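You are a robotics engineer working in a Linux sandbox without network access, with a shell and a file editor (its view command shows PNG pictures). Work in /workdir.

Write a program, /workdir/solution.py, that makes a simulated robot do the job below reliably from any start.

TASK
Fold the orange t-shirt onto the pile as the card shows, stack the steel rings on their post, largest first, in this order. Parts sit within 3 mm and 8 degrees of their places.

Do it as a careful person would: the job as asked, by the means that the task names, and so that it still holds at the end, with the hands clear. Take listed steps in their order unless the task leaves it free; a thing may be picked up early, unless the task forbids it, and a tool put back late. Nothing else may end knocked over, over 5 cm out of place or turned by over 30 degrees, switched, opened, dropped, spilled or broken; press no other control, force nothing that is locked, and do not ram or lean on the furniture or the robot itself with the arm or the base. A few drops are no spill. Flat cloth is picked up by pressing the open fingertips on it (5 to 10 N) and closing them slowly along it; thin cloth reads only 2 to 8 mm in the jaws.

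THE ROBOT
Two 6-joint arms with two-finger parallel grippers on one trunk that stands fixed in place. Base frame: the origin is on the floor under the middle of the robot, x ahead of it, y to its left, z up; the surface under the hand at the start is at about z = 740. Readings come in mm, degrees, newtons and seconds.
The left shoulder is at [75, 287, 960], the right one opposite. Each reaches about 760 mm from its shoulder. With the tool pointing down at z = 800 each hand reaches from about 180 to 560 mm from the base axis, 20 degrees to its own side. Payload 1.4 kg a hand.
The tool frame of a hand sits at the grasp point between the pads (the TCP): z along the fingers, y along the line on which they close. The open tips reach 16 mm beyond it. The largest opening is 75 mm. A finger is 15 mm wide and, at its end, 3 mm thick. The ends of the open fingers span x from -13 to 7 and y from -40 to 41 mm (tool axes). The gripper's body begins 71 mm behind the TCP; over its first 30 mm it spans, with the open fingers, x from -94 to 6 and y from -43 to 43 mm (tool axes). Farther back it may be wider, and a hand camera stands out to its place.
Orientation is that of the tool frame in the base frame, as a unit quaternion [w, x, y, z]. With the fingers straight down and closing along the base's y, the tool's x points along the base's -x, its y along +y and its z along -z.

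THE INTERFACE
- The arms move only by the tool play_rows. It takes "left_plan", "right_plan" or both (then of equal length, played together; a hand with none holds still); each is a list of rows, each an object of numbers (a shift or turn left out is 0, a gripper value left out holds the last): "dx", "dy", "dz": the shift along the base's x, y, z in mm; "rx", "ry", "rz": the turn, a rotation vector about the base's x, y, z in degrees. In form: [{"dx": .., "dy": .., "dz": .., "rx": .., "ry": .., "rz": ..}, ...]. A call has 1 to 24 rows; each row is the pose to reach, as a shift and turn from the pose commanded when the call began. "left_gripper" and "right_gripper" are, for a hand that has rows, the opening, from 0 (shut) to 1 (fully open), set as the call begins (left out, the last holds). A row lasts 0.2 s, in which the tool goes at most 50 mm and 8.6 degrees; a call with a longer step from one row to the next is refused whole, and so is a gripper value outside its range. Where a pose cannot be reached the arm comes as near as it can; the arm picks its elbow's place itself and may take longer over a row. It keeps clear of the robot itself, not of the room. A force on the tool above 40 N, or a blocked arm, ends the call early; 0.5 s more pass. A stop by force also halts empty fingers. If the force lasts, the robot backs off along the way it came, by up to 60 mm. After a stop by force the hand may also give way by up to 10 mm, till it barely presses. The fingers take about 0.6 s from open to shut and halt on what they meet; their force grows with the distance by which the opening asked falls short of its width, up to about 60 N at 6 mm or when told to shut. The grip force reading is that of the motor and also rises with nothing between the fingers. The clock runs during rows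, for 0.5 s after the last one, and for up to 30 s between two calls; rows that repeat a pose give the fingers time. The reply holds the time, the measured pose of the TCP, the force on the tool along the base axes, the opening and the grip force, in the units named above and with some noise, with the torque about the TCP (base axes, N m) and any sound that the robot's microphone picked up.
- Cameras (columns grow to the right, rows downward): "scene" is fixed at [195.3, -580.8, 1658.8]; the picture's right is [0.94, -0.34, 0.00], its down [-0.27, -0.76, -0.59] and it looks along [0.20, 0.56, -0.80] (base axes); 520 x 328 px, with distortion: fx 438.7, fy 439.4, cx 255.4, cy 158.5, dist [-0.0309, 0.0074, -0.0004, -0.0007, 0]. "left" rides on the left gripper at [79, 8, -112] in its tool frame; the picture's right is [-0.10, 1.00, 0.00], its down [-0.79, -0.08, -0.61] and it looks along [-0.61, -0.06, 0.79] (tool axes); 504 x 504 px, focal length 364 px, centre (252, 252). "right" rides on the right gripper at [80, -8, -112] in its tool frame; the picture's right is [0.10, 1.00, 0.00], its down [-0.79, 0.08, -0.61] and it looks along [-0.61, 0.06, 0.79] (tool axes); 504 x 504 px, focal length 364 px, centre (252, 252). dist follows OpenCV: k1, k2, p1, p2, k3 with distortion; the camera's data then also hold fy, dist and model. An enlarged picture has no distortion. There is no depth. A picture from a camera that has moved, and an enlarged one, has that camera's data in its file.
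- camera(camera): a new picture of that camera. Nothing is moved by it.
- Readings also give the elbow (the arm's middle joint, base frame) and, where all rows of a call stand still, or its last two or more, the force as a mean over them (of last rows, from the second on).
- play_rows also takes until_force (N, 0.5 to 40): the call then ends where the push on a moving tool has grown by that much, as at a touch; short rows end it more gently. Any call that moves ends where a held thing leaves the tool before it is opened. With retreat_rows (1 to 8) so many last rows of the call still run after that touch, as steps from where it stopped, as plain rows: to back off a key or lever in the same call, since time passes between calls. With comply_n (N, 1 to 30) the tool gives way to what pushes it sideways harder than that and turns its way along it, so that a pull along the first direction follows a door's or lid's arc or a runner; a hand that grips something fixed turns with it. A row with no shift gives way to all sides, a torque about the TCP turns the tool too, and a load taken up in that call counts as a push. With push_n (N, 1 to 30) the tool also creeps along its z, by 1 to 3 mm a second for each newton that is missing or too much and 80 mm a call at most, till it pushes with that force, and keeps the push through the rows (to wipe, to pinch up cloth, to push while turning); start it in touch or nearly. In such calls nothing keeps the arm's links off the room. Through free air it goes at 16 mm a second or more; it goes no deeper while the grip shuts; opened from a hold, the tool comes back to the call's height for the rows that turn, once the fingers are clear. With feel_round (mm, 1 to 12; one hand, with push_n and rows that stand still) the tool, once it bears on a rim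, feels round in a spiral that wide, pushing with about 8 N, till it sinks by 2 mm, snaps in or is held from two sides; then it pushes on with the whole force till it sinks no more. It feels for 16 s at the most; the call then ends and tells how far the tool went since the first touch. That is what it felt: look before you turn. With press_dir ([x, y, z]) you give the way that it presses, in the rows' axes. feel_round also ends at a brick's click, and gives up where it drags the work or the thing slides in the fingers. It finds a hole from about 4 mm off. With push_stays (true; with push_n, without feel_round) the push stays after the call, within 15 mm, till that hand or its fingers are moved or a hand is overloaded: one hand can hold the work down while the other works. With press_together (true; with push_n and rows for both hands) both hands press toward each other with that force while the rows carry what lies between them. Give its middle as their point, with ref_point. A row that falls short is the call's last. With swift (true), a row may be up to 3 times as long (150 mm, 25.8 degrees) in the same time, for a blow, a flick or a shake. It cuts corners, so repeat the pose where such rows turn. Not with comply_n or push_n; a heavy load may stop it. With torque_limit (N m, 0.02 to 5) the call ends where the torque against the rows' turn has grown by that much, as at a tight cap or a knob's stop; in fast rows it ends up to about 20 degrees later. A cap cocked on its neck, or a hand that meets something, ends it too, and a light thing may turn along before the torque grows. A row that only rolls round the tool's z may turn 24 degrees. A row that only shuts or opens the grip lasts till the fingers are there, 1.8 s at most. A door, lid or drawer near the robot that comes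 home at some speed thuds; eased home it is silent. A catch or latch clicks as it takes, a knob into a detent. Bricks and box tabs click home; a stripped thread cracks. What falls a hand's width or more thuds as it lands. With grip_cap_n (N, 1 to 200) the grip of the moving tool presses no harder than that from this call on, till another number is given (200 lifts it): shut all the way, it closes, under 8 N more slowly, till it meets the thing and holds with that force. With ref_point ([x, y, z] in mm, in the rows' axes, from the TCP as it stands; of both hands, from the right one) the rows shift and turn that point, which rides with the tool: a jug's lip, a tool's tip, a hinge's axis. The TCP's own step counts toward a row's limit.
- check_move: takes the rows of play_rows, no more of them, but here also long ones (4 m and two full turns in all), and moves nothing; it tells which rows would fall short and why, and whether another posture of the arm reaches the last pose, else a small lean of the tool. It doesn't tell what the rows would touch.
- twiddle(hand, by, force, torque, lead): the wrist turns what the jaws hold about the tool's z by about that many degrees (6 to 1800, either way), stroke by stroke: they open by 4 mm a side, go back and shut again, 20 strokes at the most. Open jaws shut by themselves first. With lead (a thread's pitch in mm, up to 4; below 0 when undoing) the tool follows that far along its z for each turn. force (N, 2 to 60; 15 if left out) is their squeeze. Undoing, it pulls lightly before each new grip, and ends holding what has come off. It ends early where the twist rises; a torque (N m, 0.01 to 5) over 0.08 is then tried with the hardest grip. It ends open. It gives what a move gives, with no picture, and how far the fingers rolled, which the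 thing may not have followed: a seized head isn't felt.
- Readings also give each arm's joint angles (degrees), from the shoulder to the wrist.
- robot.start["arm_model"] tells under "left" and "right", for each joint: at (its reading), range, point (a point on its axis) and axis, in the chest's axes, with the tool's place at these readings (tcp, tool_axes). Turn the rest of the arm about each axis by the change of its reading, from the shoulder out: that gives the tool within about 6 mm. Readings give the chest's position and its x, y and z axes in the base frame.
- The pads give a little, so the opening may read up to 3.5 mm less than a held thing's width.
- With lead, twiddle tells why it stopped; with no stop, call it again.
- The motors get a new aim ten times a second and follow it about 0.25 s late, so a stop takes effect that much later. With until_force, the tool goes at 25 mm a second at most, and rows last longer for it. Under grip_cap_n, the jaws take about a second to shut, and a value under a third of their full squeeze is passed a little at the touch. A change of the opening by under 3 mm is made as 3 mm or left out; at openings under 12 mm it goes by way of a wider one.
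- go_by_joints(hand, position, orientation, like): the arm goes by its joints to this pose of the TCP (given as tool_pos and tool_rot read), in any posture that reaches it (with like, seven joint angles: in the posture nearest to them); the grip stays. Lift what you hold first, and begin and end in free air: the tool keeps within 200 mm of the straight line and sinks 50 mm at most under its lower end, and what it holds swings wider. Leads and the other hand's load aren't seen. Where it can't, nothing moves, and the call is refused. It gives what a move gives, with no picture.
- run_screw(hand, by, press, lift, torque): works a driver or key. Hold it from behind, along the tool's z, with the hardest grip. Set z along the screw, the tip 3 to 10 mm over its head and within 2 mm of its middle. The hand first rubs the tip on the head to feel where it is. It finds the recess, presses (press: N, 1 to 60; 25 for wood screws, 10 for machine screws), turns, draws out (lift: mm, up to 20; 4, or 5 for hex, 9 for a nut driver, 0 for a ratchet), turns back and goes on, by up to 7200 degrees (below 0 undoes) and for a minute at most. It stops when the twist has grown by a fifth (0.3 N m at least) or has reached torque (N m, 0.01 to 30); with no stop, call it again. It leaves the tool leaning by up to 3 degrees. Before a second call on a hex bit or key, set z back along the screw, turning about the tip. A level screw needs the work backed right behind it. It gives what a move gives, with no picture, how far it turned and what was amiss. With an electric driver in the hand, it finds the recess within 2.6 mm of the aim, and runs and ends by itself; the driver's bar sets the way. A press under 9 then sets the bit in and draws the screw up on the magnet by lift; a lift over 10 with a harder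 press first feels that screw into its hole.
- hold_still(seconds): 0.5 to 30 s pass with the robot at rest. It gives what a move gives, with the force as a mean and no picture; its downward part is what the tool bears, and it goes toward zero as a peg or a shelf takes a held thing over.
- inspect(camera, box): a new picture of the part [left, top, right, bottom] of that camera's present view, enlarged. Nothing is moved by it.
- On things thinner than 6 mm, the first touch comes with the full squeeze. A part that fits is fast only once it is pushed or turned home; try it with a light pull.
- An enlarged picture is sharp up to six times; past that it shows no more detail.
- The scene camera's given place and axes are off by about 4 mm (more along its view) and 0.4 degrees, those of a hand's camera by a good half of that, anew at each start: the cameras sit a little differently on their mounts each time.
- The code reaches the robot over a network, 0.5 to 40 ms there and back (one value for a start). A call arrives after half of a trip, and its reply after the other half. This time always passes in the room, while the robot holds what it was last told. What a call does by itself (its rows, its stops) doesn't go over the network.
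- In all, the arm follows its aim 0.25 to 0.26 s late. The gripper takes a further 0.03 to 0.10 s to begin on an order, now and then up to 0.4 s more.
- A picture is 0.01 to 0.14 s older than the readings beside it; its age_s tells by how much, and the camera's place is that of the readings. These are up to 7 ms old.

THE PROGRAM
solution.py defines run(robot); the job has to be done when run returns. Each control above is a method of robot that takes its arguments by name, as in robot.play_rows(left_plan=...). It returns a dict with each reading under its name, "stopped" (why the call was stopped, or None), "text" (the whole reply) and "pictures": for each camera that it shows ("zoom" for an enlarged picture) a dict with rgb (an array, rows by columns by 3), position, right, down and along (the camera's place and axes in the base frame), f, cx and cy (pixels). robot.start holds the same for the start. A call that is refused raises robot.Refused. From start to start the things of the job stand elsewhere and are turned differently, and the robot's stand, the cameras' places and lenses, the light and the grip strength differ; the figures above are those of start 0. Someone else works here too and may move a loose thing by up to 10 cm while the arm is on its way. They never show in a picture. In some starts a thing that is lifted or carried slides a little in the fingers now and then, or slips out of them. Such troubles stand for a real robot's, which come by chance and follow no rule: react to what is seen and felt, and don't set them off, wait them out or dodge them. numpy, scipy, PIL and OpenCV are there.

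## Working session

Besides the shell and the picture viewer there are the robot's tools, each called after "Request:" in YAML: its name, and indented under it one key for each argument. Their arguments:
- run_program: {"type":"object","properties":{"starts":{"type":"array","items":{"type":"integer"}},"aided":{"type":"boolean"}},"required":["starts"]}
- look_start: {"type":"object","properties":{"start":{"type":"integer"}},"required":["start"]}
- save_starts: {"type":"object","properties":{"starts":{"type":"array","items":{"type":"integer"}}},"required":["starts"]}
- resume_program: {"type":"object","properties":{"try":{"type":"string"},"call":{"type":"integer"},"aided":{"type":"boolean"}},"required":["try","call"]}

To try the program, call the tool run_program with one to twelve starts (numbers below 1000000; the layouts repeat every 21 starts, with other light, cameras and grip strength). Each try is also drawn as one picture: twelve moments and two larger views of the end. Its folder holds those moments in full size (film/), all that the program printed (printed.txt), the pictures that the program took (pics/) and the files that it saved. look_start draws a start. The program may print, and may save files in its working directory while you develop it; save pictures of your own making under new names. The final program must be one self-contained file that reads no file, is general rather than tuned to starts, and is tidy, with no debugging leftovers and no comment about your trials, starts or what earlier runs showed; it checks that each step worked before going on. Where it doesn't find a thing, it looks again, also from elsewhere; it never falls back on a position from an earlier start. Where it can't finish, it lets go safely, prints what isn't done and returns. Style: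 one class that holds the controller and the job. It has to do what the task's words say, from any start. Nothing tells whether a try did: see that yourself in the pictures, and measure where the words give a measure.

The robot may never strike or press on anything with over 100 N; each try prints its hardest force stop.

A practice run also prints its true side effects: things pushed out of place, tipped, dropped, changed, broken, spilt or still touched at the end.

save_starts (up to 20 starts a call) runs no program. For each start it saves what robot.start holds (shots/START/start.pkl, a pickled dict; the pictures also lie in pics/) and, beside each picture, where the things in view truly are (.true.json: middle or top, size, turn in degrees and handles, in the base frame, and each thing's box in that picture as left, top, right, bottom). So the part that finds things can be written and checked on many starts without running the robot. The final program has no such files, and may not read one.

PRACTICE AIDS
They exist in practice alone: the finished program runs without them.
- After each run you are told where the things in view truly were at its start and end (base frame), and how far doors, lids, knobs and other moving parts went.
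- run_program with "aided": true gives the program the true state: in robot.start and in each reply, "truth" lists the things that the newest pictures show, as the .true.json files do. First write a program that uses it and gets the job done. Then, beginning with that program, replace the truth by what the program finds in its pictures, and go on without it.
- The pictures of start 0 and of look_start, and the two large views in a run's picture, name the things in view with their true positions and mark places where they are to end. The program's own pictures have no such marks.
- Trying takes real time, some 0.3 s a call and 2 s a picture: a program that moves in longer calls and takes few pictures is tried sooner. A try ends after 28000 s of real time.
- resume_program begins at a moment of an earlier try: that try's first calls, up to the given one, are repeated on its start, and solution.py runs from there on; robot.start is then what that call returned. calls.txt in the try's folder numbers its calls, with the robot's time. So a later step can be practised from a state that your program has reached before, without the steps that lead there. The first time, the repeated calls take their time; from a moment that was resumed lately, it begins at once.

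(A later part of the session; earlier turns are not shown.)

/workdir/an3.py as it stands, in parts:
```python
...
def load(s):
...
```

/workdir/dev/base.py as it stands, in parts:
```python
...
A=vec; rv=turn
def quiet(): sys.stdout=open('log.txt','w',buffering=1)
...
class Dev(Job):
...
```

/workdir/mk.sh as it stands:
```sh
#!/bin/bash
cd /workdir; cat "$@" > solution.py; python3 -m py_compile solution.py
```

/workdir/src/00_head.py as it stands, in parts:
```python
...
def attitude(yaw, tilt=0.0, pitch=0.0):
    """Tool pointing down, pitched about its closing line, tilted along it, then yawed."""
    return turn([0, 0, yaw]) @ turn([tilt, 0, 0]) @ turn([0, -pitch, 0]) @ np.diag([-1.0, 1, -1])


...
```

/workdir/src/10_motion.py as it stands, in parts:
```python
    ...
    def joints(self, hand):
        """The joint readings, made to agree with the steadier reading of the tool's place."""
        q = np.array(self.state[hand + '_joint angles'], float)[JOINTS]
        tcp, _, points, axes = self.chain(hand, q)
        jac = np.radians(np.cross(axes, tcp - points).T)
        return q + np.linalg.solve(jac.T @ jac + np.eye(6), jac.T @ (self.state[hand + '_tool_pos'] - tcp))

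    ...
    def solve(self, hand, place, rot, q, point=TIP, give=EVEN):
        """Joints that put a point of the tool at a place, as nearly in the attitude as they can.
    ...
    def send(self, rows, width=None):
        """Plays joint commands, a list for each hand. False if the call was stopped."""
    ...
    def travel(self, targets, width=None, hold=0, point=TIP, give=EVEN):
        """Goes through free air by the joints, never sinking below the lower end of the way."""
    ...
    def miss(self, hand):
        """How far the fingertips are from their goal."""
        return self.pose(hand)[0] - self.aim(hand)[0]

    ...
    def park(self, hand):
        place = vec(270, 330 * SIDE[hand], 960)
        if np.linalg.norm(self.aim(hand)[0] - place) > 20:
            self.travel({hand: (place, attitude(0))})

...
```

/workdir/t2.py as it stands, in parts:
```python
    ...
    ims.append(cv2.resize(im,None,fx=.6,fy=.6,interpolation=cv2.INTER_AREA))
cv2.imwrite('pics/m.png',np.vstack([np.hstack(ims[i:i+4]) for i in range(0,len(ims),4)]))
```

```bash
cd /workdir/runs; grep -v "  plate" 013_start22/log.txt | cut -c1-200 | head -n 120
```

```text
survey (array([486.7, -72. , 748. ]), 89.47998809814453) [(58, [487, -171], 1.27), (31, [488, 15], 1.23), (40, [605, -234], 1.06), (58, [492, -182], 1.27), (49, [621, -109], 1.12), (31, [490, 2], 1.02
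PICK right 58.0 [ 487. -171.  746.] 0 -20
  ring v5 [ 488.5 -176.3  741.8] [ 1.5 -8.8] 0.9 true [array([ 480., -180.,  746.,    0.])]
    creep [  20   -4 -111   69   21   42] [ -4  -9  76 -66  -1 -17] [1.  0.7 2.5]
  ring v6 [ 480.6 -175.8  742.4] [ 0.2 -0.4] 0.92 true [array([ 480., -180.,  746.,    0.])]
[19] down t=28.6 rt=74 tip=[ 480.6 -176.3  739.4] err=[ 1.  -0.6  2.2] [-0.   0.1 -0.6] z=[-0.0, -0.0, -1.0] F=[1.0, -0.4, 4.7] o=74.1
[21] picked True t=31.5 rt=79 tip=[ 486.6 -176.9  859.9] err=[ 7.  -1.2 -0.1] [-0.2 -1.5  0.1] z=[0.03, -0.0, -1.0] F=[0.3, -0.4, -3.2] o=57.4
    creep [  -7  -15 -189  164    1  -56] [ -2  23 -49  15  -1 -26] [-0.9 -0.1 -0.2]
  ring v7 [481.7 -76.8 825.1] [-1.  -2.4] 0.8 true [array([481., -81., 825.,   2.])]
  HOLE mouth [-2.6 -1.1 19.6] way [ -0.3   0.  -15.9] tilt [1.5 0.7 0.1] miss [-0.9 -0.1 -0.2] F [1.9, 1.3, -3.0] TOP [480.7 -81.  803.1]
    creep [   3  -39  185 -158   -1  -21] [ 2 49 23 12 -1 39] [2.5 0.7 4.7]
  ring v8 [483.4 -76.2 825.7] [ 1.1 -1.5] 0.74 true [array([482., -81., 825.,   1.])]
  HOLE mouth [-1.9 -1.2 18.9] way [ -1.5  -0.2 -16.3] tilt [-0.4 -0.6 -0. ] miss [2.5 0.7 4.7] F [6.1, 2.7, -2.0] TOP [480.5 -81.2 802.7]
    creep [  3 112  26 -55  -1  40] [   2   85 -194  102    9   10] [-1.9 -0.8 -1.1]
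  ring v9 [480.5 -77.1 813.3] [-0.7 -2.2] 0.74 true [array([480., -82., 815.,   1.])]
  HOLE mouth [-2.4 -1.2 19.8] way [ 0.9  0.6 -6.6] tilt [1.2 0.7 0. ] miss [-1.9 -0.8 -1.1] F [0.3, -0.4, -1.2] TOP [480.9 -81.4 802.4]
    creep [   5   52   92 -150    9   13] [-18 -95  54 -50  11 -18] [-2.9  0.8 -5.2]
    creep [ -18  -81  141 -150   11  -18] [  8 -74 122 -76 -32 -18] [ 1.1 -1.3 -0.9]
    creep [   8  -53  218 -193  -32  -18] [-11  47  34 -47   2 -18] [0.4 1.4 5.4]
  ring v10 [481.6 -75.  800. ] [-1.3 -0.9] 0.74 true [array([481., -82., 799.,   2.])]
  HOLE mouth [-2.1 -1.2 19. ] way [0.5 0.4 9. ] tilt [ 1.8 -0.5  0. ] miss [0.4 1.4 5.4] F [5.5, 2.3, -2.3] TOP [481.5 -81.6 802. ]
  ring v11 [483.8 -73.  753.5] [ 1.3 -2. ] 0.79 true [array([480., -82., 754.,   0.])]
[39] STACKED (58.0, 0.0) True t=51.4 rt=124 tip=[488.5 -73.4 874.8] err=[ 5.2  1.  14.8] [ 0.7 -1.5  0.1] z=[0.06, 0.03, -1.0] F=[4.3, 2.3, 0.7] o=74.5
PICK right 49.0 [ 621. -109.  746.] 30 0
  ring v12 [ 616.4 -103.   750.6] [-0.1 -2. ] 0.64 true [array([ 606., -108.,  746.,    0.])]
  ring v13 [ 610.  -100.4  749.9] [-0.  -1.9] 0.73 true [array([ 606., -108.,  746.,    0.])]
[45] down t=59.1 rt=138 tip=[616.7 -97.4 751.8] err=[2.7 1.6 7. ] [ 0.4 -0.9  0.1] z=[0.49, 0.17, -0.86] F=[-4.8, -2.7, 0.5] o=71.4
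[47] picked True t=62.0 rt=143 tip=[621.3 -98.1 872.4] err=[ 7.3  0.8 12.4] [ 0.5 -2.1 -0.3] z=[0.51, 0.17, -0.85] F=[0.8, -0.5, -3.2] o=46.7
[51] down t=69.1 rt=157 tip=[373.9 104.5 755.7] err=[-0.2  0.6  6.1] [ 0.2 -0.4  0.1] z=[0.49, 0.11, -0.86] F=[-2.1, -4.0, -0.3] o=46.7
PICK right 49.0 [370. 103. 746.] 0 -280
  ring v14 [362.5 108.6 747.3] [ 1.7 -1.2] 0.95 true [array([366.,  88., 746.,   0.])]
  ring v15 [361.  106.3 748.2] [ 2.4 -3.7] 0.88 true [array([366.,  88., 746.,   0.])]
[59] down t=81.8 rt=190 tip=[360.3 103.8 749. ] err=[-1.4 -1.8  6.4] [ 0.1  0.1 -0.1] z=[-0.0, 0.0, -1.0] F=[-1.7, -3.6, 0.7] o=71.1
[61] picked True t=85.2 rt=198 tip=[365.3 107.6 875.1] err=[ 3.6  2.  15.1] [ 1.2 -0.7  0.5] z=[0.04, 0.06, -1.0] F=[0.4, -0.5, -2.7] o=47.5
    creep [ -15 -205  201 -202    0  -16] [ 19  27 204 -60 -11 -16] [ 6.9  1.2 10.4]
    creep [ 19  27 204 -60 -11 -16] [ -13  -21 -135   50    0  -16] [-4.3 -0.7 -7.1]
  ring v16 [478.1 -76.  816. ] [-3.9 -0.4] 0.81 true [array([477., -83., 819.,   5.])]
  HOLE mouth [-4.6 -1.4 23.8] way [ 4.   2.6 -8.8] tilt [ 4.4 -0.4  0.1] miss [-4.3 -0.7 -7.1] F [2.7, 0.3, 1.0] TOP [481.  -80.4 804.2]
    creep [-138 -456  834 -699 -392 -139] [  8  23 117 -66 -60  41] [ 3.8 -1.3  6.4]
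  ring v17 [485.7 -75.3 824.7] [ 0.5 -2.4] 0.8 true [array([483., -80., 826.,   1.])]
  HOLE mouth [-4.4 -1.5 23.8] way [ -2.8  -1.  -15.7] tilt [0.2 0.8 0. ] miss [ 3.8 -1.3  6.4] F [5.5, 3.0, -1.5] TOP [480.2 -81.  804.3]
    creep [ -22   37  166 -127  -61   11] [ -7  15 -58  38   0  31] [-1.  -0.  -1.3]
  ring v18 [482.  -76.4 813.5] [ 0.7 -1.7] 0.79 true [array([480., -82., 816.,   1.])]
  HOLE mouth [-4.4 -1.7 23.9] way [-0.9 -0.  -6. ] tilt [-0.1 -0.5 -0. ] miss [-1.  -0.  -1.3] F [1.3, 0.5, -1.4] TOP [479.1 -82.  804. ]
    creep [   2  -16  213 -202    0   39] [ 15  23 -46  39  19 -11] [ 0.4 -0.5 -0. ]
    creep [ 15  45  26 -55  19 -11] [-16  30 -97  75  -4 -30] [-1.2  1.  -1.7]
    creep [-16  60 -16 -36  -4 -30] [  5  61  -5 -35 -11 -31] [ 0.3 -0.5  4.8]
  ring v19 [481.5 -76.9 799.8] [ 0.6 -2. ] 0.76 true [array([481., -82., 803.,   1.])]
  HOLE mouth [-4.5 -1.6 23.5] way [-1.4  0.4  7.6] tilt [-0.2 -0.4 -0. ] miss [ 0.3 -0.5  4.8] F [-5.6, -2.4, -2.2] TOP [479.6 -81.6 804.6]
  ring v20 [484.1 -75.  763.6] [ 1.1 -0.7] 0.7 true [array([480., -82., 766.,   0.])]
[81] STACKED (49.0, 12.0) True t=110.9 rt=256 tip=[487.8 -74.2 883.7] err=[ 5.5  1.9 23.7] [ 1.1 -2.7 -0. ] z=[0.08, 0.03, -1.0] F=[4.3, 2.2, 1.6] o=74.5
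PICK right 40.0 [ 605. -234.  746.] 22 -20
  ring v21 [ 608.4 -241.1  747.8] [ 2.5 -1.9] 0.67 true [array([ 597., -242.,  746.,    0.])]
    creep [  4 120 -57 -10  53 105] [-13  37 -61  77   5   4] [1.1 1.6 1. ]
  ring v22 [ 602.5 -241.5  745.6] [ 0.1 -3.5] 0.76 true [array([ 597., -242.,  746.,    0.])]
[87] down t=121.5 rt=276 tip=[ 604.  -244.4  746.6] err=[-1.4 -2.2  6.8] [-0.4  0.4 -1.1] z=[0.36, -0.1, -0.93] F=[0.9, -0.3, 8.6] o=62.3
[89] picked True t=124.6 rt=283 tip=[ 616.4 -243.6  877. ] err=[11.  -1.5 17. ] [ 0.2 -2.4 -0. ] z=[0.4, -0.08, -0.91] F=[0.2, 0.4, -1.8] o=39.1
[93] down t=132.3 rt=297 tip=[372.2 101.4 751.6] err=[-0.8 -2.2  5.1] [-0.3  0.1  0. ] z=[0.36, 0.08, -0.93] F=[-3.4, -5.0, 1.7] o=39.1
PICK right 40.0 [370. 103. 746.] 0 -280
  ring v23 [366.4 107.4 745.2] [ 2.5 -2.5] 0.96 true [array([370.,  86., 746.,   0.])]
    creep [   9  179 -215  247   30  -63] [   5  -65   27 -135    1   16] [-3.3 -5.9 -4. ]
    creep [   5  -65   27 -135    1   16] [  6 -63  35 -21 -12  17] [ 0.1 -1.5 -3.8]
    creep [  6 -63  35 -21 -12  17] [  5 116  19  18  -3  17] [ 3.4  4.2 10.7]
  ring v24 [364.9 105.1 748.5] [ 2.1 -3.9] 0.83 true [array([370.,  86., 746.,   0.])]
[104] down t=147.5 rt=320 tip=[362.9  99.  746.5] err=[-2.7 -5.4  4.7] [-1.2  0.4 -0.2] z=[-0.01, -0.02, -1.0] F=[-0.6, 1.5, 9.3] o=61.6
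[106] picked True t=150.4 rt=327 tip=[364.4 103.8 860.8] err=[-1.1 -0.5  0.8] [ 0.1  0.5 -0.3] z=[0.02, 0.04, -1.0] F=[0.1, 0.9, -2.1] o=39.1
    creep [  23   61 -338  219   20   30] [  11   76 -241  159   20    0] [-1.5 -1.1 -4. ]
    creep [  11   76 -241  159   20    0] [  8  97 -32 -14 -19 -10] [ 0.8 -1.   6.5]
  ring v25 [481.3 -77.6 830.2] [-3.1 -2.6] 0.81 true [array([481., -84., 834.,   3.])]
  HOLE mouth [-3.5 -1.1 21.6] way [ -2.3   2.5 -23.3] tilt [3.7 0.4 0.1] miss [ 0.8 -1.   6.5] F [-4.0, -1.9, -2.8] TOP [478.7 -81.5 804.7]
    creep [ -98 -152  606 -512 -371 -127] [ -8 -19 -18  13 -11  42] [-0.9 -0.3 -2.4]
  ring v26 [478.1 -75.7 815.9] [ 0.4 -3.5] 0.85 true [array([476., -81., 818.,   1.])]
  HOLE mouth [-3.7 -1.  21.3] way [ 2.8  0.1 -7.3] tilt [-0.2  0.4 -0. ] miss [-0.9 -0.3 -2.4] F [5.6, 2.4, -1.2] TOP [478.8 -80.9 804.7]
    creep [-19  55 -76  -2 -11  31] [-8 62 19 73 38 12] [4.4 3.9 5.6]
  ring v27 [485.1 -71.9 820.1] [ 2.1 -2.6] 0.86 true [array([484., -77., 823.,   3.])]
  HOLE mouth [-3.3 -1.2 21.4] way [ -3.8  -5.  -13.8] tilt [-1.5  1.  -0. ] miss [4.4 3.9 5.6] F [-5.9, -1.9, -1.3] TOP [480.2 -82.  803.2]
    creep [-21  87  89 -22  38  -1] [ 19  31  40  -4  58 -21] [2.3 1.4 4.4]
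  ring v28 [484.  -75.5 813.9] [ 1.1 -4.2] 0.83 true [array([481., -80., 818.,   2.])]
  HOLE mouth [-3.9 -1.2 21.1] way [-1.9 -1.9 -7.7] tilt [-0.5  2.7  0. ] miss [2.3 1.4 4.4] F [5.4, 2.3, 7.6] TOP [479.1 -81.9 804.3]
    creep [ 13  41  27  -2  58 -27] [  -4  116 -123  101   57  -47] [0.7 2.9 4.3]
  ring v29 [482.4 -74.3 813.7] [-0.1 -2.8] 0.81 true [array([481., -80., 818.,   2.])]
  HOLE mouth [-3.4 -1.4 20.9] way [-1.5 -1.5 -8.3] tilt [0.4 1.3 0. ] miss [0.7 2.9 4.3] F [2.6, 0.5, 9.2] TOP [479.5 -81.5 803.7]
    creep [  15  116 -100   77   57  -28] [  -2  127 -128   60   46  -38] [-0.8  1.6  5.1]
  ring v30 [480.4 -74.1 813.6] [-0.3 -2.9] 0.79 true [array([481., -80., 818.,   2.])]
  HOLE mouth [-3.6 -1.4 20.8] way [-1.2 -1.5 -8.3] tilt [0.5 2.1 0. ] miss [-0.8  1.6  5.1] F [-3.7, -0.9, 4.8] TOP [479.8 -81.5 803.7]
    creep [   9   80   80 -102   46  -27] [  1  63  93 -80  29 -28] [2.1 2.1 9.2]
    creep [   1   85  165 -174   29  -28] [   1   64  182 -166   29  -28] [ 2.7  2.3 13.2]
STOP 125 stopped in row 2 (right hand): the force on the tool passed its limit at 40 N (the readings are from after the stop); the commanded pose is now the measured one
    creep [   1   94  262 -276   29  -28] [0 0 0 0 0 0] [0. 0. 0.]
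  ring v31 [479.6 -75.8 774.8] [ 0.8 -3.8] 0.67 true [array([480., -82., 778.,   1.])]
  HOLE mouth [-3.6 -1.1 21. ] way [-0.9  0.4 32.6] tilt [-0.4  1.6 -0. ] miss [0. 0. 0.] F [0.4, -0.6, 3.1] TOP [479.1 -81.6 804.6]
  ring v32 [484.6 -74.4 774.2] [ 0.7 -0.7] 0.75 true [array([480., -82., 778.,   0.])]
[132] STACKED (40.0, 24.0) True t=183.9 rt=413 tip=[478.8 -76.7 861. ] err=[-1.1 -1.5  1.1] [-0.1  0.3  0.1] z=[0.02, 0.01, -1.0] F=[4.8, 1.8, 0.7] o=74.9
PICK right 31.0 [488.  15. 746.] 30 -300
  ring v33 [482.8  23.  745.8] [ 0.2 -2.4] 0.93 true [array([479.,   4., 746.,   0.])]
    creep [ -49   13 -148  115  -49  -86] [ -9  19 -17   8 -40   5] [ 0.3 -0.3  0.6]
  ring v34 [479.9  17.4 746.6] [-0.3 -3.3] 0.83 true [array([479.,   4., 746.,   0.])]
[138] down t=194.9 rt=431 tip=[480.8  22.7 749.9] err=[1.3 1.1 8.5] [0.9 0.1 0.8] z=[-0.06, 0.51, -0.86] F=[0.1, -0.1, 6.0] o=52.8
[140] picked True t=198.4 rt=436 tip=[485.   21.7 865.2] err=[5.6 0.1 5.2] [ 0.9 -1.2 -0.2] z=[-0.04, 0.51, -0.86] F=[0.0, -0.6, -1.4] o=29.3
[144] down t=207.1 rt=454 tip=[377.4 107.6 754.3] err=[3.3 3.7 5.2] [ 0.5 -0.8 -0.1] z=[0.5, 0.11, -0.86] F=[0.3, 0.6, 5.0] o=29.3
PICK right 31.0 [370. 103. 746.] 0 -280
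  ring v35 [370.8 112.2 743.8] [ 1.6 -2. ] 0.93 true [array([375.,  91., 746.,   0.])]
    creep [ 37  -4 -89 103  31  22] [  0 -16 -60  55   0  33] [-0.3 -0.6 -4. ]
    creep [  0 -16 -60  55   0  33] [  7 234 -48 -33  -9  33] [ 2.8  2.6 18.3]
    creep [  7 234 -48 -33  -9  33] [ -36  197 -329  204  -18  -58] [-2.5  1.2  2.8]
  ring v36 [369.1 109.1 746.2] [ 2.  -0.9] 0.79 true [array([375.,  91., 746.,   0.])]
[155] down t=223.0 rt=477 tip=[369.1 107.2 748.8] err=[-0.6 -1.2  7.6] [-0.7  0.4  0.3] z=[-0.01, -0.01, -1.0] F=[1.9, 4.4, 1.3] o=52.8
[157] picked True t=226.3 rt=483 tip=[369.9 109.6 866. ] err=[0.2 1.2 6. ] [0.1 0.4 0.1] z=[0.04, 0.06, -1.0] F=[1.5, 2.8, -0.8] o=29.3
    creep [  71  127 -504  343  131  101] [ 35  22 -98 150  -1  12] [ 3.9 -1.5 -2.8]
    creep [ 35  22 -98 150  -1  12] [-12  27 -73  15 -28   1] [-1.9 -0.8 -0.9]
  ring v37 [472.7 -76.3 823.1] [-3.  -2.8] 0.76 true [array([473., -82., 827.,   3.])]
  HOLE mouth [-0.2 -1.6 21.5] way [  5.3   1.6 -16.2] tilt [3.1 0.4 0.1] miss [-1.9 -0.8 -0.9] F [-4.9, -2.2, -1.1] TOP [478.3 -80.4 804.8]
    creep [-131   -3  144 -264 -330 -129] [-14 -35 -33 -22 -12  23] [-3.5 -0.8 -4. ]
  ring v38 [474.9 -75.8 814.1] [ 0.  -1.9] 0.78 true [array([473., -81., 818.,   1.])]
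  HOLE mouth [-0.5 -1.4 21.4] way [ 6.4 -0.5 -7.4] tilt [ 0.5 -0.3  0. ] miss [-3.5 -0.8 -4. ] F [2.2, 2.2, 2.0] TOP [479.4 -81.5 804.6]
    creep [ -41   66 -105  -49  -13   -5] [ -3  66 -10  88  48  14] [4.  3.6 4.8]
  ring v39 [485.2 -72.6 817.3] [ 1.4 -3.8] 0.73 true [array([483., -77., 821.,   2.])]
  HOLE mouth [-0.5 -1.3 21.5] way [ -4.4  -4.  -10.7] tilt [-0.8  1.5 -0. ] miss [4.  3.6 4.8] F [-6.4, -2.1, -1.1] TOP [478.6 -81.  804.3]
    creep [-5 55 79 11 48 13] [  5  44   6 -13  28  13] [0.6 0.7 4. ]
  ring v40 [481.6 -75.4 813.9] [ 0.7 -2.9] 0.78 true [array([480., -80., 818.,   1.])]
```

```bash
cd /workdir/runs; ls 013_start22 | head -30; head -c 1500 013_start22/calls.txt; echo; grep -h "STOP\|NOTE" 013_*/log.txt | cut -c1-200; for s in 0 22 44 66 88 47 133 176 187 98 51 76; do echo $s $(grep -c HOLE 013_start$s/log.txt) $(grep -c "STACKED.*True" 013_start$s/log.txt) $(grep -c "STACKED.*False" 013_start$s/log.txt) $(grep -c "picked False" 013_start$s/log.txt); done
```

```text
calls.txt
film
film.png
log.txt
pics
printed.txt
solution.py
v001_right.pkl
v002_right.pkl
v003_right.pkl
v004_zoom.pkl
v005_right.pkl
v006_right.pkl
v007_zoom.pkl
v008_zoom.pkl
v009_zoom.pkl
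v010_zoom.pkl
v011_zoom.pkl
v012_right.pkl
v013_right.pkl
v014_right.pkl
v015_right.pkl
v016_zoom.pkl
v017_zoom.pkl
v018_zoom.pkl
v019_zoom.pkl
v020_zoom.pkl
v021_right.pkl
v022_right.pkl
v023_right.pkl
1 1.6 s play_rows
2 3.8 s play_rows
3 3.8 s camera
4 3.9 s camera
5 5.8 s play_rows
6 5.8 s camera
7 7.8 s play_rows
8 7.8 s camera
9 19.0 s play_rows
10 19.0 s camera
11 20.2 s play_rows
12 20.2 s inspect
13 21.3 s play_rows
14 23.3 s play_rows
15 23.3 s camera
16 25.6 s play_rows
17 26.6 s play_rows
18 26.6 s camera
19 28.6 s play_rows
20 29.8 s play_rows
21 31.5 s play_rows
22 32.7 s play_rows
23 34.0 s play_rows
24 35.0 s play_rows
25 35.0 s inspect
26 36.6 s play_rows
27 36.6 s inspect
28 38.6 s play_rows
29 38.6 s inspect
30 40.4 s play_rows
31 41.4 s play_rows
32 42.3 s play_rows
33 42.3 s inspect
34 45.3 s play_rows
35 47.2 s play_rows
36 49.1 s play_rows
37 50.2 s play_rows
38 50.2 s inspect
39 51.4 s play_rows
40 54.4 s play_rows
41 54.5 s camera
42 56.3 s play_rows
43 56.4 s camera
44 58.1 s play_rows
45 59.1 s play_rows
46 60.3 s play_rows
47 62.0 s play_rows
48 65.3 s play_rows
49 66.8 s play_rows
50 68.2 s play_rows
51 69.1 s play_rows
52 70.7 s play_rows
53 72.4 s play_rows
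54 76.9 s play_rows
55 76.9 s camera
56 79.0 s play_rows
57 79.0 s camera
58 80.9 s play_rows
59 81.8 s play_rows
60 83.5 s play_rows
61 85.2 s play_rows
62 90.7 s play_rows
63 92.8 s play_rows
64 94.2 s play_rows
65 95.1 s play_rows
66 96.0 s play_rows
67 96.0 s inspect
68 97.9 s play_rows
69 97.9 s inspect
70 99.4 s play_rows
71 99.4 s inspect
72 101.4 s play_rows
73 102.4 s play_rows
74 103.3 s play_rows
75 103.3 s inspect
76 105.9 s play_rows
77 107.1 s play_rows
78 108.6 s play_rows
79 
NOTE 27 {'right hand out of reach, approached as far as the arm can': 'row 14 (row 14: joint 4 at its end (1 is at the shoulder); short by 7.0 mm and 3.0 degrees)'}
STOP 48 stopped in row 1 (right hand): the held thing left the tool; the commanded pose is now the measured one
STOP 125 stopped in row 2 (right hand): the force on the tool passed its limit at 40 N (the readings are from after the stop); the commanded pose is now the measured one
NOTE 145 {'right hand out of reach, approached as far as the arm can': 'row 7 (row 7: joint 4 at its end (1 is at the shoulder); short by 10.0 mm and 0.0 degrees)'}
NOTE 116 {'right hand out of reach, approached as far as the arm can': 'row 15 (row 15: joint 4 at its end (1 is at the shoulder); short by 18.0 mm and 6.0 degrees)'}
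0 22 4 1 1
22 22 4 0 0
44 19 4 0 0
66 26 2 0 1
88 16 4 0 1
47 18 3 0 1
133 47 4 0 1
176 21 4 0 0
187 5 1 0 1
98 17 2 0 1
51 24 2 0 1
76 18 4 0 0
```

```bash
cd /workdir; cat > dev/f1.py <<'EOF'
H='right'
class F1(Dev):
    def resync(s,h): print('resync skipped')
    def call(s,name,**a):
        r=Dev.call(s,name,**a); return r
    def rec(s,tag):
        q=s.joints(H); s.data.append((tag,s.sent[H].copy(),q.copy(),s.goal[H].copy()))
def run(robot):
    quiet(); b=F1(robot); b.data=[]; b.rec('start')
    rng=np.random.default_rng(1)
    b.park('left'); P=A(480,-82,860); R=attitude(10)
    b.travel({H:(P,R)},0,hold=1); b.rec('arrive')
    for d,n in ((1,8),(-1,12),(1,12)):
        for k in range(n):
            b.send({H:[b.sent[H]+d*A(.1,.25,.3,.3,.3,.3)]}); b.rec('stair')
    for half,amp,n in ((1,2.2,12),(2,1.8,8),(1,3.0,12)):
        bias=np.zeros(6)
        for k in range(7):
            g=b.solve(H,P+rng.uniform(-6,6,3),R,b.goal[H]); b.goal[H]=g
            rows=[]
            for i in range(n):
                a=A(.3,1,1,1,1,1)*(amp+(0.5-amp)*i/(n-1))*(-1)**i*A(1,1,1,-1,1,1)
                rows+=[g+bias+a]*half
            b.send({H:rows+[g+bias]}); b.rec(f'dither{half}_{amp}')
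            print(half,amp,b.miss(H),np.round((g-b.joints(H))*100),np.round(bias*100))
            bias+=(g-b.joints(H))*(1 if k==0 else .5)
    pickle.dump(b.data,open('data.pkl','wb'))
EOF
./mk.sh src/00_head.py src/10_motion.py src/20_sight.py src/40_rings.py dev/base.py dev/f1.py
```

```text
(no output)
```

Request:
run_program:
  starts: [22,44,133,51]
  aided: true

```text
start 22: the program ran to its end; ended at 110 s after 55 calls; force stops 0; side effects: none; picture: runs/014_start22/film.png
truly, at the start (base frame, mm): orange t-shirt middle [411.0, 298.0, 742.0], its own corners (two of the hem, then the upper outer ends) [[196.0, 110.0, 742.0], [165.0, 442.0, 742.0], [502.0, 560.0, 743.0], [549.0, 57.0, 743.0]], the middle of its top edge [613.0, 317.0, 742.0], 100% lying open; large ballast ring middle [480.0, -180.0, 746.0], turned -90.0 degrees; medium ballast ring middle [606.0, -108.0, 746.0], turned -51.0 degrees; small ballast ring middle [597.0, -242.0, 746.0], turned 15.0 degrees; tiny ballast ring middle [479.0, 4.0, 746.0], turned 140.0 degrees; probe box middle [230.0, -360.0, 755.0], turned -87.0 degrees; brown carton left bottom flap middle [250.0, -560.0, 748.0], turned to 0.0 degrees (shut 90.0, open 0.0); gauge block box middle [320.0, -360.0, 754.0], turned -94.0 degrees; brown carton left wall middle [335.0, -560.0, 748.0], turned to 2.0 degrees (shut 90.0, open 0.0); brown carton front bottom flap middle [246.0, -595.0, 742.0], turned to 0.0 degrees (shut 90.0, open 0.0); brown carton middle [335.0, -595.0, 742.0], turned -90.0 degrees; load cell box middle [410.0, -360.0, 760.0], turned -85.0 degrees; brown carton left top flap middle [420.0, -560.0, 748.0], turned to 0.0 degrees (shut 90.0, open 0.0); brown carton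 front top flap middle [424.0, -595.0, 742.0], turned to 0.0 degrees (shut 90.0, open 0.0); folded orange t-shirt middle [292.0, -92.0, 771.0], turned -91.0 degrees; address label middle [560.0, -380.0, 815.0], turned -90.0 degrees
truly, at the end (base frame, mm): orange t-shirt middle [411.0, 298.0, 742.0], its own corners (two of the hem, then the upper outer ends) [[196.0, 110.0, 742.0], [165.0, 442.0, 742.0], [502.0, 560.0, 743.0], [549.0, 57.0, 743.0]], the middle of its top edge [613.0, 317.0, 742.0], 100% lying open; large ballast ring middle [480.0, -180.0, 746.0], turned -90.0 degrees; medium ballast ring middle [606.0, -108.0, 746.0], turned -51.0 degrees; small ballast ring middle [597.0, -242.0, 746.0], turned 15.0 degrees; tiny ballast ring middle [479.0, 4.0, 746.0], turned 140.0 degrees; folded orange t-shirt middle [292.0, -92.0, 771.0], turned -91.0 degrees; folded orange t-shirt middle [302.0, -90.0, 750.0], turned -94.0 degrees; folding card middle [738.0, -130.0, 834.0], turned -89.0 degrees; load cell box middle [410.0, -360.0, 760.0], turned -85.0 degrees; address label middle [560.0, -380.0, 815.0], turned -90.0 degrees; gauge block box middle [320.0, -360.0, 754.0], turned -94.0 degrees; probe box middle [230.0, -360.0, 755.0], turned -87.0 degrees
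truly, parts that move: brown carton left bottom flap turns from 90 (shut) to 0 (open) degrees: 0 at the start, 0 to 0 on the way, 0 at the end; brown carton left wall turns from 90 (shut) to 0 (open) degrees: 2 at the start, 2 to 2 on the way, 2 at the end; brown carton front bottom flap turns from 90 (shut) to 0 (open) degrees: 0 at the start, 0 to 0 on the way, 0 at the end; brown carton left top flap turns from 90 (shut) to 0 (open) degrees: 0 at the start, 0 to 0 on the way, 0 at the end; brown carton front top flap turns from 90 (shut) to 0 (open) degrees: 0 at the start, 0 to 0 on the way, 0 at the end; brown carton back bottom flap turns from 90 (shut) to 0 (open) degrees: 0 at the start, 0 to 0 on the way, 0 at the end

start 44: the program ran to its end; ended at 110 s after 55 calls; force stops 0; side effects: none; picture: runs/014_start44/film.png
truly, at the start (base frame, mm): orange t-shirt middle [416.0, 297.0, 742.0], its own corners (two of the hem, then the upper outer ends) [[206.0, 103.0, 742.0], [166.0, 434.0, 742.0], [499.0, 561.0, 743.0], [561.0, 60.0, 743.0]], the middle of its top edge [617.0, 322.0, 742.0], 100% lying open; large ballast ring middle [490.0, -164.0, 746.0], turned -93.0 degrees; medium ballast ring middle [565.0, -47.0, 746.0], turned 99.0 degrees; small ballast ring middle [403.0, 33.0, 746.0], turned -107.0 degrees; tiny ballast ring middle [533.0, -235.0, 746.0], turned 107.0 degrees; brown carton left bottom flap middle [250.0, -560.0, 748.0], turned to 0.0 degrees (shut 90.0, open 0.0); probe box middle [230.0, -360.0, 755.0], turned -87.0 degrees; gauge block box middle [320.0, -360.0, 754.0], turned -94.0 degrees; brown carton left wall middle [335.0, -560.0, 748.0], turned to 2.0 degrees (shut 90.0, open 0.0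); brown carton front bottom flap middle [246.0, -595.0, 742.0], turned to 0.0 degrees (shut 90.0, open 0.0); brown carton middle [335.0, -595.0, 742.0], turned -90.0 degrees; load cell box middle [410.0, -360.0, 760.0], turned -85.0 degrees; brown carton left top flap middle [420.0, -560.0, 748.0], turned to 0.0 degrees (shut 90.0, open 0.0); brown carton front top flap middle [424.0, -595.0, 742.0], turned to 0.0 degrees (shut 90.0, open 0.0); address label middle [560.0, -380.0, 815.0], turned -90.0 degrees; brown carton back bottom flap middle [246.0, -745.0, 751.0], turned to 0.0 degrees (shut 90.0, open 0.0)
truly, at the end (base frame, mm): orange t-shirt middle [416.0, 297.0, 742.0], its own corners (two of the hem, then the upper outer ends) [[206.0, 103.0, 742.0], [166.0, 434.0, 742.0], [499.0, 561.0, 743.0], [561.0, 60.0, 743.0]], the middle of its top edge [617.0, 322.0, 742.0], 100% lying open; large ballast ring middle [490.0, -164.0, 746.0], turned -93.0 degrees; medium ballast ring middle [565.0, -47.0, 746.0], turned 99.0 degrees; small ballast ring middle [403.0, 33.0, 746.0], turned -107.0 degrees; tiny ballast ring middle [533.0, -235.0, 746.0], turned 107.0 degrees; folded orange t-shirt middle [288.0, -162.0, 771.0], turned -86.0 degrees; folded orange t-shirt middle [300.0, -155.0, 750.0], turned -88.0 degrees; folding card middle [736.0, -97.0, 834.0], turned -95.0 degrees; load cell box middle [410.0, -360.0, 760.0], turned -85.0 degrees; address label middle [560.0, -380.0, 815.0], turned -90.0 degrees; label feeder middle [586.0, -380.0, 777.0], turned -90.0 degrees; gauge block box middle [320.0, -360.0, 754.0], turned -94.0 degrees; probe box middle [230.0, -360.0, 755.0], turned -87.0 degrees
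truly, parts that move: brown carton left bottom flap turns from 90 (shut) to 0 (open) degrees: 0 at the start, 0 to 0 on the way, 0 at the end; brown carton left wall turns from 90 (shut) to 0 (open) degrees: 2 at the start, 2 to 2 on the way, 2 at the end; brown carton front bottom flap turns from 90 (shut) to 0 (open) degrees: 0 at the start, 0 to 0 on the way, 0 at the end; brown carton left top flap turns from 90 (shut) to 0 (open) degrees: 0 at the start, 0 to 0 on the way, 0 at the end; brown carton front top flap turns from 90 (shut) to 0 (open) degrees: 0 at the start, 0 to 0 on the way, 0 at the end; brown carton back bottom flap turns from 90 (shut) to 0 (open) degrees: 0 at the start, 0 to 0 on the way, 0 at the end

start 133: the program ran to its end; ended at 110 s after 55 calls; force stops 0; side effects: none; picture: runs/014_start133/film.png
truly, at the start (base frame, mm): orange t-shirt middle [421.0, 270.0, 742.0], its own corners (two of the hem, then the upper outer ends) [[202.0, 88.0, 742.0], [178.0, 420.0, 742.0], [518.0, 530.0, 743.0], [553.0, 27.0, 743.0]], the middle of its top edge [623.0, 285.0, 742.0], 100% lying open; large ballast ring middle [614.0, -129.0, 746.0], turned -100.0 degrees; medium ballast ring middle [569.0, -46.0, 746.0], turned 90.0 degrees; small ballast ring middle [477.0, 10.0, 746.0], turned 97.0 degrees; tiny ballast ring middle [400.0, -273.0, 746.0], turned -11.0 degrees; folded orange t-shirt middle [287.0, -106.0, 771.0], turned -88.0 degrees; folded orange t-shirt middle [298.0, -101.0, 750.0], turned -90.0 degrees; gauge block box middle [320.0, -360.0, 754.0], turned -94.0 degrees; load cell box middle [410.0, -360.0, 760.0], turned -85.0 degrees; address label middle [560.0, -380.0, 815.0], turned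 -90.0 degrees; label feeder middle [586.0, -380.0, 777.0], turned -90.0 degrees
truly, at the end (base frame, mm): orange t-shirt middle [421.0, 270.0, 742.0], its own corners (two of the hem, then the upper outer ends) [[202.0, 88.0, 742.0], [178.0, 420.0, 742.0], [518.0, 530.0, 743.0], [553.0, 27.0, 743.0]], the middle of its top edge [623.0, 285.0, 742.0], 100% lying open; large ballast ring middle [614.0, -129.0, 746.0], turned -100.0 degrees; medium ballast ring middle [569.0, -46.0, 746.0], turned 90.0 degrees; small ballast ring middle [477.0, 10.0, 746.0], turned 97.0 degrees; tiny ballast ring middle [400.0, -273.0, 746.0], turned -11.0 degrees; folded orange t-shirt middle [287.0, -106.0, 771.0], turned -88.0 degrees; folded orange t-shirt middle [298.0, -101.0, 750.0], turned -90.0 degrees; folding card middle [739.0, -105.0, 834.0], turned -90.0 degrees; load cell box middle [410.0, -360.0, 760.0], turned -85.0 degrees; address label middle [560.0, -380.0, 815.0], turned -90.0 degrees; label feeder middle [586.0, -380.0, 777.0], turned -90.0 degrees; gauge block box middle [320.0, -360.0, 754.0], turned -94.0 degrees

start 51: the program ran to its end; ended at 111 s after 55 calls; force stops 0; side effects: none; picture: runs/014_start51/film.png
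truly, at the start (base frame, mm): orange t-shirt middle [412.0, 244.0, 742.0], its own corners (two of the hem, then the upper outer ends) [[181.0, 77.0, 742.0], [181.0, 410.0, 742.0], [527.0, 496.0, 743.0], [527.0, -8.0, 743.0]], the middle of its top edge [615.0, 244.0, 742.0], 100% lying open; large ballast ring middle [488.0, -303.0, 746.0], turned 11.0 degrees; medium ballast ring middle [598.0, -114.0, 746.0], turned 55.0 degrees; small ballast ring middle [600.0, -321.0, 746.0], turned -139.0 degrees; tiny ballast ring middle [522.0, -193.0, 746.0], turned 9.0 degrees; folded orange t-shirt middle [289.0, -177.0, 771.0], turned -85.0 degrees; folded orange t-shirt middle [301.0, -170.0, 750.0], turned -88.0 degrees; gauge block box middle [320.0, -410.0, 754.0], turned -94.0 degrees; load cell box middle [410.0, -410.0, 760.0], turned -85.0 degrees; probe box middle [230.0, -410.0, 755.0], turned -87.0 degrees; address label middle [560.0, -430.0, 815.0], turned -90.0 degrees; label feeder middle [586.0, -430.0, 777.0], turned -90.0 degrees; folding card middle [740.0, -171.0, 834.0], turned -94.0 degrees
truly, at the end (base frame, mm): orange t-shirt middle [412.0, 244.0, 742.0], its own corners (two of the hem, then the upper outer ends) [[181.0, 77.0, 742.0], [181.0, 410.0, 742.0], [527.0, 496.0, 743.0], [527.0, -8.0, 743.0]], the middle of its top edge [615.0, 244.0, 742.0], 100% lying open; large ballast ring middle [488.0, -303.0, 746.0], turned 11.0 degrees; medium ballast ring middle [598.0, -114.0, 746.0], turned 55.0 degrees; small ballast ring middle [600.0, -321.0, 746.0], turned -139.0 degrees; tiny ballast ring middle [522.0, -193.0, 746.0], turned 9.0 degrees; folded orange t-shirt middle [289.0, -177.0, 771.0], turned -85.0 degrees; folded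 orange t-shirt middle [301.0, -170.0, 750.0], turned -88.0 degrees; folding card middle [740.0, -171.0, 834.0], turned -94.0 degrees; load cell box middle [410.0, -410.0, 760.0], turned -85.0 degrees; address label middle [560.0, -430.0, 815.0], turned -90.0 degrees; label feeder middle [586.0, -430.0, 777.0], turned -90.0 degrees; gauge block box middle [320.0, -410.0, 754.0], turned -94.0 degrees; probe box middle [230.0, -410.0, 755.0], turned -87.0 degrees
```

```bash
cd /workdir/runs; cat 014_start22/log.txt; cat 014_start133/log.txt; cat > ../f1a.py <<'EOF'
import pickle,numpy as np,sys
import matplotlib; matplotlib.use('Agg')
import matplotlib.pyplot as plt
fig,ax=plt.subplots(2,6,figsize=(20,8))
for s in (22,44,133,51):
    d=pickle.load(open(f'runs/014_start{s}/data.pkl','rb'))
    d=[x for x in d if x[0] in('arrive','stair')]
    S=np.array([x[1] for x in d]); Q=np.array([x[2] for x in d]); G=d[0][3]
    for j in range(6):
        ax[0,j].plot(S[:,j]-G[j],Q[:,j]-G[j],'.-'); ax[1,j].plot(S[:,j]-Q[:,j],'.-'); ax[0,j].grid(True); ax[1,j].grid(True)
plt.tight_layout(); plt.savefig('pics/m.png',dpi=70)
EOF
cd ..; python3 f1a.py
```

```text
1 2.2 [-0.1 -0.8 -6.3] [  8. -88.  20.   9.  -4.  -9.] [0. 0. 0. 0. 0. 0.]
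1 2.2 [-2.5 -1.4 -1.5] [  6.   4. -50. -20.  15.  19.] [  8. -88.  20.   9.  -4.  -9.]
1 2.2 [-1.2  0.9  1.3] [ -16.  153. -258.  154.   -4.  -12.] [ 11. -86.  -6.  -1.   4.   1.]
1 2.2 [ 3.1  2.2 13.2] [ -7. 169.   1.  22.  -2. -14.] [   3.  -10. -134.   76.    1.   -5.]
1 2.2 [ -5.8  -2.6 -15. ] [  -6. -176.  -35.  -34.   -5.   12.] [  -1.   75. -134.   87.    0.  -12.]
1 2.2 [1.6 1.2 2.9] [ -5. -25. 120. -53.  -3. -14.] [  -4.  -13. -152.   70.   -2.   -6.]
1 2.2 [ 1.7 -0.4  5.3] [ 15. -15. 156. -98.   7.  16.] [ -6. -26. -92.  44.  -4. -14.]
2 1.8 [2.1 0.6 3.9] [ 6. 34. 32.  9.  6. 18.] [0. 0. 0. 0. 0. 0.]
2 1.8 [ -4.   -1.1 -12.4] [  -9. -126.  -58.   11.   -5.  -22.] [ 6. 34. 32.  9.  6. 18.]
2 1.8 [0.1 1.5 4. ] [-15.  24.  50. -35.  -2. -11.] [  1. -29.   3.  14.   4.   7.]
2 1.8 [-0.5  0.5  2.5] [-12.  66. -67.  27. -13. -20.] [ -7. -17.  28.  -3.   3.   2.]
2 1.8 [3.1 0.9 8.2] [  9.  17. 163. -75.   6.  -5.] [-12.  16.  -5.  10.  -4.  -8.]
2 1.8 [ -4.5  -3.5 -12. ] [  18. -148.  -22.  -43.   17.   28.] [ -8.  25.  76. -27.  -1. -11.]
2 1.8 [3.6 0.3 4.6] [  9.  27.  66.   9. -13.  20.] [  1. -49.  65. -48.   8.   3.]
1 3.0 [-2.1 -2.7 -8.3] [  20.  -23. -157.   80.    6.   13.] [0. 0. 0. 0. 0. 0.]
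1 3.0 [0.1 2.  1.7] [-21.   2.  39. -14.  -5. -21.] [  20.  -23. -157.   80.    6.   13.]
1 3.0 [-4.6 -2.5 -8. ] [   0.   19. -236.   85.   -5.   -3.] [   9.  -22. -137.   73.    3.    2.]
1 3.0 [ 9.1  4.3 18.6] [  -0.   12.  429. -138.   -4.  -16.] [   9.  -13. -255.  115.    1.    1.]
1 3.0 [-0.1  0.4  6.5] [-10.  87.  -9. -22. -11.   4.] [  9.  -7. -41.  47.  -2.  -7.]
1 3.0 [-3.8  1.  -7. ] [ -25. -122.   62.  -70.   15.    2.] [  5.  37. -45.  35.  -7.  -5.]
1 3.0 [ 1.  -0.7  0.1] [  9. -68. 133. -76. -12. -10.] [ -8. -25. -14.   1.   0.  -4.]
1 2.2 [-0.6 -1.8 -3.3] [ 17. -17. -48.  19.  -2.  -8.] [0. 0. 0. 0. 0. 0.]
1 2.2 [ 0.   3.5 -2.1] [-41.   2. -47.  78.  -5.  11.] [ 17. -17. -48.  19.  -2.  -8.]
1 2.2 [1.4 2.5 4.5] [-17.   8.  96. -34.   7.  -1.] [ -4. -16. -72.  58.  -5.  -2.]
1 2.2 [-1.8 -3.8 -5.2] [  35.   22. -174.   70.    8.    8.] [-12. -12. -24.  41.  -1.  -3.]
1 2.2 [ 2.1 -0.2  5.9] [ 12.  55.  39. -15.   0.  13.] [   5.   -1. -111.   77.    3.    1.]
1 2.2 [-3.6  1.5 -0.3] [-39. -12.   9. -60. -11. -13.] [ 11.  26. -91.  69.   3.   8.]
1 2.2 [ 0.8  1.4 -0.4] [ -7. -19.  29.  13.   9.  -3.] [ -8.  20. -87.  39.  -3.   1.]
2 1.8 [-1.6 -0.8 -3.4] [  1. -55.  19. -38.  -1. -10.] [0. 0. 0. 0. 0. 0.]
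2 1.8 [ -4.3  -1.3 -10.5] [  -9. -144.   20.  -56.    6.   29.] [  1. -55.  19. -38.  -1. -10.]
2 1.8 [ 4.7  4.2 13.5] [-22. 171.  10.  69.  -2.   1.] [  -4. -127.   29.  -65.    2.    4.]
2 1.8 [ 0.6 -0.9  2.2] [ 11.  17.  20. -20.   0.  21.] [-15. -42.  34. -31.   1.   4.]
2 1.8 [2.8 0.2 0. ] [ 10. -13.  32.  32. -14. -33.] [ -9. -33.  44. -41.   1.  15.]
2 1.8 [ 0.4 -0.9  0.1] [ 15.  37. -69.  45.   9.   9.] [ -4. -40.  60. -25.  -6.  -2.]
2 1.8 [2.5 0.8 6.5] [  9.  25. 112. -48.   8.  -8.] [  4. -22.  26.  -2.  -1.   3.]
1 3.0 [ 1.7  0.4 -2.9] [  2. -38.   9.  46.  -4.  15.] [0. 0. 0. 0. 0. 0.]
1 3.0 [-5.9 -3.8 -5.9] [  11.  -30. -102.  -55.   -2.  -11.] [  2. -38.   9.  46.  -4.  15.]
1 3.0 [1.2 0.  5.3] [  5.  38.  56. -38.  -3.   9.] [  7. -53. -42.  19.  -4.   9.]
1 3.0 [1.6 1.5 4. ] [ -3.  77. -49.  59.   8. -25.] [ 10. -34. -15.   0.  -6.  14.]
1 3.0 [-0.1  0.2  0.6] [-2.  4.  7. -8.  0. -5.] [  8.   5. -39.  30.  -2.   1.]
1 3.0 [-2.4 -0.7 -5.3] [ -7. -42. -49.   6.  -3.  13.] [  7.   7. -35.  26.  -2.  -1.]
1 3.0 [-0.1  1.8  2.3] [-25.  28.   4.   2. -10.   2.] [  3. -14. -60.  29.  -3.   5.]Traceback (most recent call last):
  File "/workdir/f1a.py", line 2, in <module>
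    import matplotlib; matplotlib.use('Agg')
    ^^^^^^^^^^^^^^^^^
ModuleNotFoundError: No module named 'matplotlib'
```

```bash
cd /workdir; cat > f1a.py <<'EOF'
import pickle,numpy as np,sys
np.set_printoptions(linewidth=200,suppress=True)
D=[pickle.load(open(f'runs/014_start{s}/data.pkl','rb')) for s in (22,44,133,51)]
print('start',[np.round((d[0][1]-d[0][2])*100) for d in D])
for j in (0,1,2,3,4):
  print('joint',j)
  for d in D:
    d=[x for x in d if x[0] in('arrive','stair')]
    S=np.array([x[1] for x in d]); Q=np.array([x[2] for x in d]); G=d[0][3]
    print(' e ',' '.join('%4d'%v for v in np.round((S[:,j]-Q[:,j])*100)))
    print(' dq',' '.join('%4d'%v for v in np.round(np.diff(Q[:,j],prepend=G[j])*100)))
EOF
python3 f1a.py
```

```text
start [array([0., 0., 0., 0., 0., 0.]), array([0., 0., 0., 0., 0., 0.]), array([0., 0., 0., 0., 0., 0.]), array([0., 0., 0., 0., 0., 0.])]
joint 0
 e   -46  -30  -23  -16   -7    4    4    8   13    6   11    4   -4   -9  -16  -25  -25  -28  -37  -41  -38  -28  -20  -14   -4  -10    5   10   13   15   21   32   38
 dq   76   -6    3    3    0    0   10    6    5   -4  -15   -3   -1   -5   -3   -1  -10   -7   -1   -5  -13    0    2    4    0   16   -5    6    6    8    5   -1    4
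 e   -26  -19  -15   -6   -9    5    9   11   21    9    4    2   -7   -7   -9  -18  -24  -34  -43  -37  -51  -39  -32  -23  -12   -9    1    1    5   13   18   23   31
 dq   56    3    6    1   13   -4    6    9    0    2   -5   -8   -1  -10   -8   -1   -4    0   -1  -16    4   -1    2    1   -1    7    0   10    6    2    5    5    2
 e   -46  -35  -27  -17  -12   -7   -2    3   11    6   -3   -9  -16  -14  -25  -34  -39  -37  -47  -46  -42  -30  -22  -18  -16   -6   -3    9   10   15   24   34   37
 dq   16    0    2    0    5    5    5    5    2   -5   -2   -4   -2  -13    2   -1   -5  -13    0  -11  -13   -3    2    6    7    0    7   -3   10    4    1    0    7
 e    13   21   27   37   38   40   37   46   56   39   26   17   15   11    8    3   -5   -8  -19  -24  -33  -23  -14  -13   -2   -5    2    4   14   21   26   34   37
 dq   17    2    4    0    9    8   13    1    0    8    3   -2   -8   -5   -7   -5   -2   -7    1   -5   -1    1    1    9   -1   13    3    8    0    4    5    1    7
joint 1
 e   135  142  175  158  182  191  163  104  120  109  102   59   64   28   18   -9  -59  -52  -56  -96 -107 -101  -89  -19  -45  -18   20   53   47   69   91  101  134
 dq   38   18   -8   42    0   16   53   84    8  -13  -18   17  -29   11  -15    2   25  -32  -20   14  -13   19   13  -44   50   -2  -13   -8   31    3    4   14   -8
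 e   195  145  178  209  176  128  159  167  148  116  105   69   28   -2  -12  -38  -64  -82 -143 -147 -159 -123 -125 -103  -62  -44    4   35   46   61  104  112  155
 dq  -22   75   -8   -7   59   72   -6   17   44    7  -15   12   16    5  -15    1    1   -6   36  -21  -13  -10   27    2  -15    7  -23   -6   14   10  -18   17  -18
 e   208  228  208  168  163  141  145  144  163  121  110   73   62   34   30  -10  -33  -16  -50  -88 -117  -98  -47  -48  -23   12   10   41   53   75  104  118  130
 dq  -35    5   45   65   30   48   21   26    6   17  -14   12  -14    3  -21   15   -2  -42    9   13    4    6  -25   26   -1   -9   27   -6   13    3   -4   11   12
 e   -14    0   22   29   55   62   79   99  114  100   75   50   36    6    2  -36  -44  -60  -75 -121 -118 -135  -87  -80  -50   -8   -3   37   50   58   82   93  117
 dq  187   10    3   18   -2   18    8    5   10  -11    1    0  -11    5  -21   13  -16   -9  -11   21  -28   42  -23   18   -5  -17   20  -15   12   17    2   13    1
joint 2
 e  -125  -67  -56 -128 -120 -116  -70  -49  -88  -88 -141   -5  -86  -59 -102  -49  -95  -26  -90  -81 -137  -68 -118  -77  -58 -225 -121  -67   42  -54 -192 -109 -108
 dq    5  -28   19  102   23   26  -16    8   70  -30   23 -166   51  -57   13  -83   16  -99   34  -39   25  -38   79  -11   11  197  -74  -24  -78  126  168  -53   28
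 e  -260 -100 -102  -89  -32    8    0   30   62   30  -40  -43  -41  -59  -68  -98  -70 -111  -16  -18  -73  -61    4   39   34   46  -60  -46   11   49  -61   -1  -11
 dq  140 -130   32   17  -27  -10   37    0   -2    3   40  -27  -32  -13  -21    0  -58   11 -125  -28   25   18  -35   -5   34   18  136   15  -26   -9  140  -30   40
 e  -271 -218 -111  -61 -124    2   11  -73  -62  -19  -60  -11  -22  -22  -33  -10 -108   44  -51  -50  -61  -71  -52  -14    9   10    6  -63 -112  -68  -21  -42   14
 dq  151  -23  -76  -21   93  -95   21  113   19  -73   11  -79  -19  -30  -19  -53   68 -182   65  -31  -19   40   11   -8    7   29   33   99   79  -14  -17   51  -27
 e   128  193  217  239  190  119  161   94   83   31    5  -19   11   -3    8   30   99  200  127   49   78    1  -93  -30 -139  -77   41   29   78  -12   18  -89  -30
 dq -248  -35    6    8   79  101  -13   97   42   21   -3   -6  -60  -17  -41  -53  -98 -131   43   49  -60  107  124  -32  139  -32  -88   42  -19  121    0  137  -30
joint 3
 e    93   78   92   71   97  101   87   62   82   59   47   13   12  -21  -40  -14    5   13    7  -22  -38    9   52   50    8   71   89   58   36   65   86   95   99
 dq   27   45   17   51    3   26   44   54   11   -7  -18    4  -30    3  -11  -55  -50  -37  -24   -1  -14  -17  -13   32   71  -33   12   61   52    2    9   20   26
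 e   192   99  118  144  109   50   79   95   63   35   32  -12  -62  -84  -67  -57  -69  -18  -83  -67  -50   25   28   42   77   60  112  145   43   41   92   60   91
 dq  -72  123   11    4   65   89    1   14   62   -2  -27   14   20   -8  -47  -40  -17  -82   36  -46  -47  -45   27   16   -5   47  -23   -2  132   32  -22   63   -1
 e   201  159  137   94   89   75   75   85  103   44   30    0  -17  -34  -55  -77  -15  -23  -41  -57  -47   20   63   66   50   72   62   88   92   72   52   62   65
 dq  -81   72   52   73   35   44   30   20   12   28  -16    1  -14  -12   -9   -8  -92  -22  -12  -14  -41  -37  -12   26   46    8   40    4   27   49   50   20   26
 e   -22  -24  -40  -38  -28  -12   11   39   56   34   -1  -27  -48  -69  -79 -101  -90 -107 -122  -89  -78  -40   60   72  100   75   42   33   33   50   71   80   71
 dq  142   32   46   28   20   13    8    2   12   -8    5   -4   -9   -9  -20   -8  -41  -13  -15  -63  -41   -8  -70   18    2   55   63   40   29   13    9   21   40
joint 4
 e   -13    5   36   57   87   87   77   75   77   36    8  -13  -44  -62  -93  -84  -64  -83 -103  -95  -93  -52  -32   -4   26   48   76   85   97   86   68   97   85
 dq  -87   12   -1    9    0   30   40   31   28   11   -2   -9    1  -12    1  -39  -50  -11  -10  -38  -33  -10    9    2    0    8    2   21   18   41   48    0   42
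 e   -43  -12    6   37   58   86   89   68   88   49   17   -3  -33  -53  -72  -92  -94  -94  -94  -63  -92  -52  -31   -5   26   48   78   78   67   87   55   87   98
 dq  -57   -1   11    0    9    2   28   51   10    9    2  -10    0  -10  -11  -10  -29  -30  -30  -61   -1  -10    9    3    0    8    0   30   42    9   62   -2   19
 e    88   97   88   88   66   88   96   98  109   77   47   19  -12  -33  -62  -63  -81  -72  -92  -82  -84  -54  -24   -2   18   48   77   76   66   77   98  108   97
 dq   12   20   39   30   52    8   22   28   19    2    1   -2    1   -9   -1  -29  -12  -39  -10  -40  -29    1   -1    8   11    0    1   31   40   18   10   20   41
 e   -66  -35  -17   13   36   62   83   93  103   52   23    3  -17  -45  -68  -66  -87  -66  -85  -87  -77  -47  -17   13   33   63   74   84   84   75   83   84  103
 dq  -18   -1   12    0    7    4    9   20   20   21   -1   -9  -11   -2   -7  -32   -9  -51  -10  -28  -40   -1    0    0   10   -1   19   21   30   39   22   29   11
```

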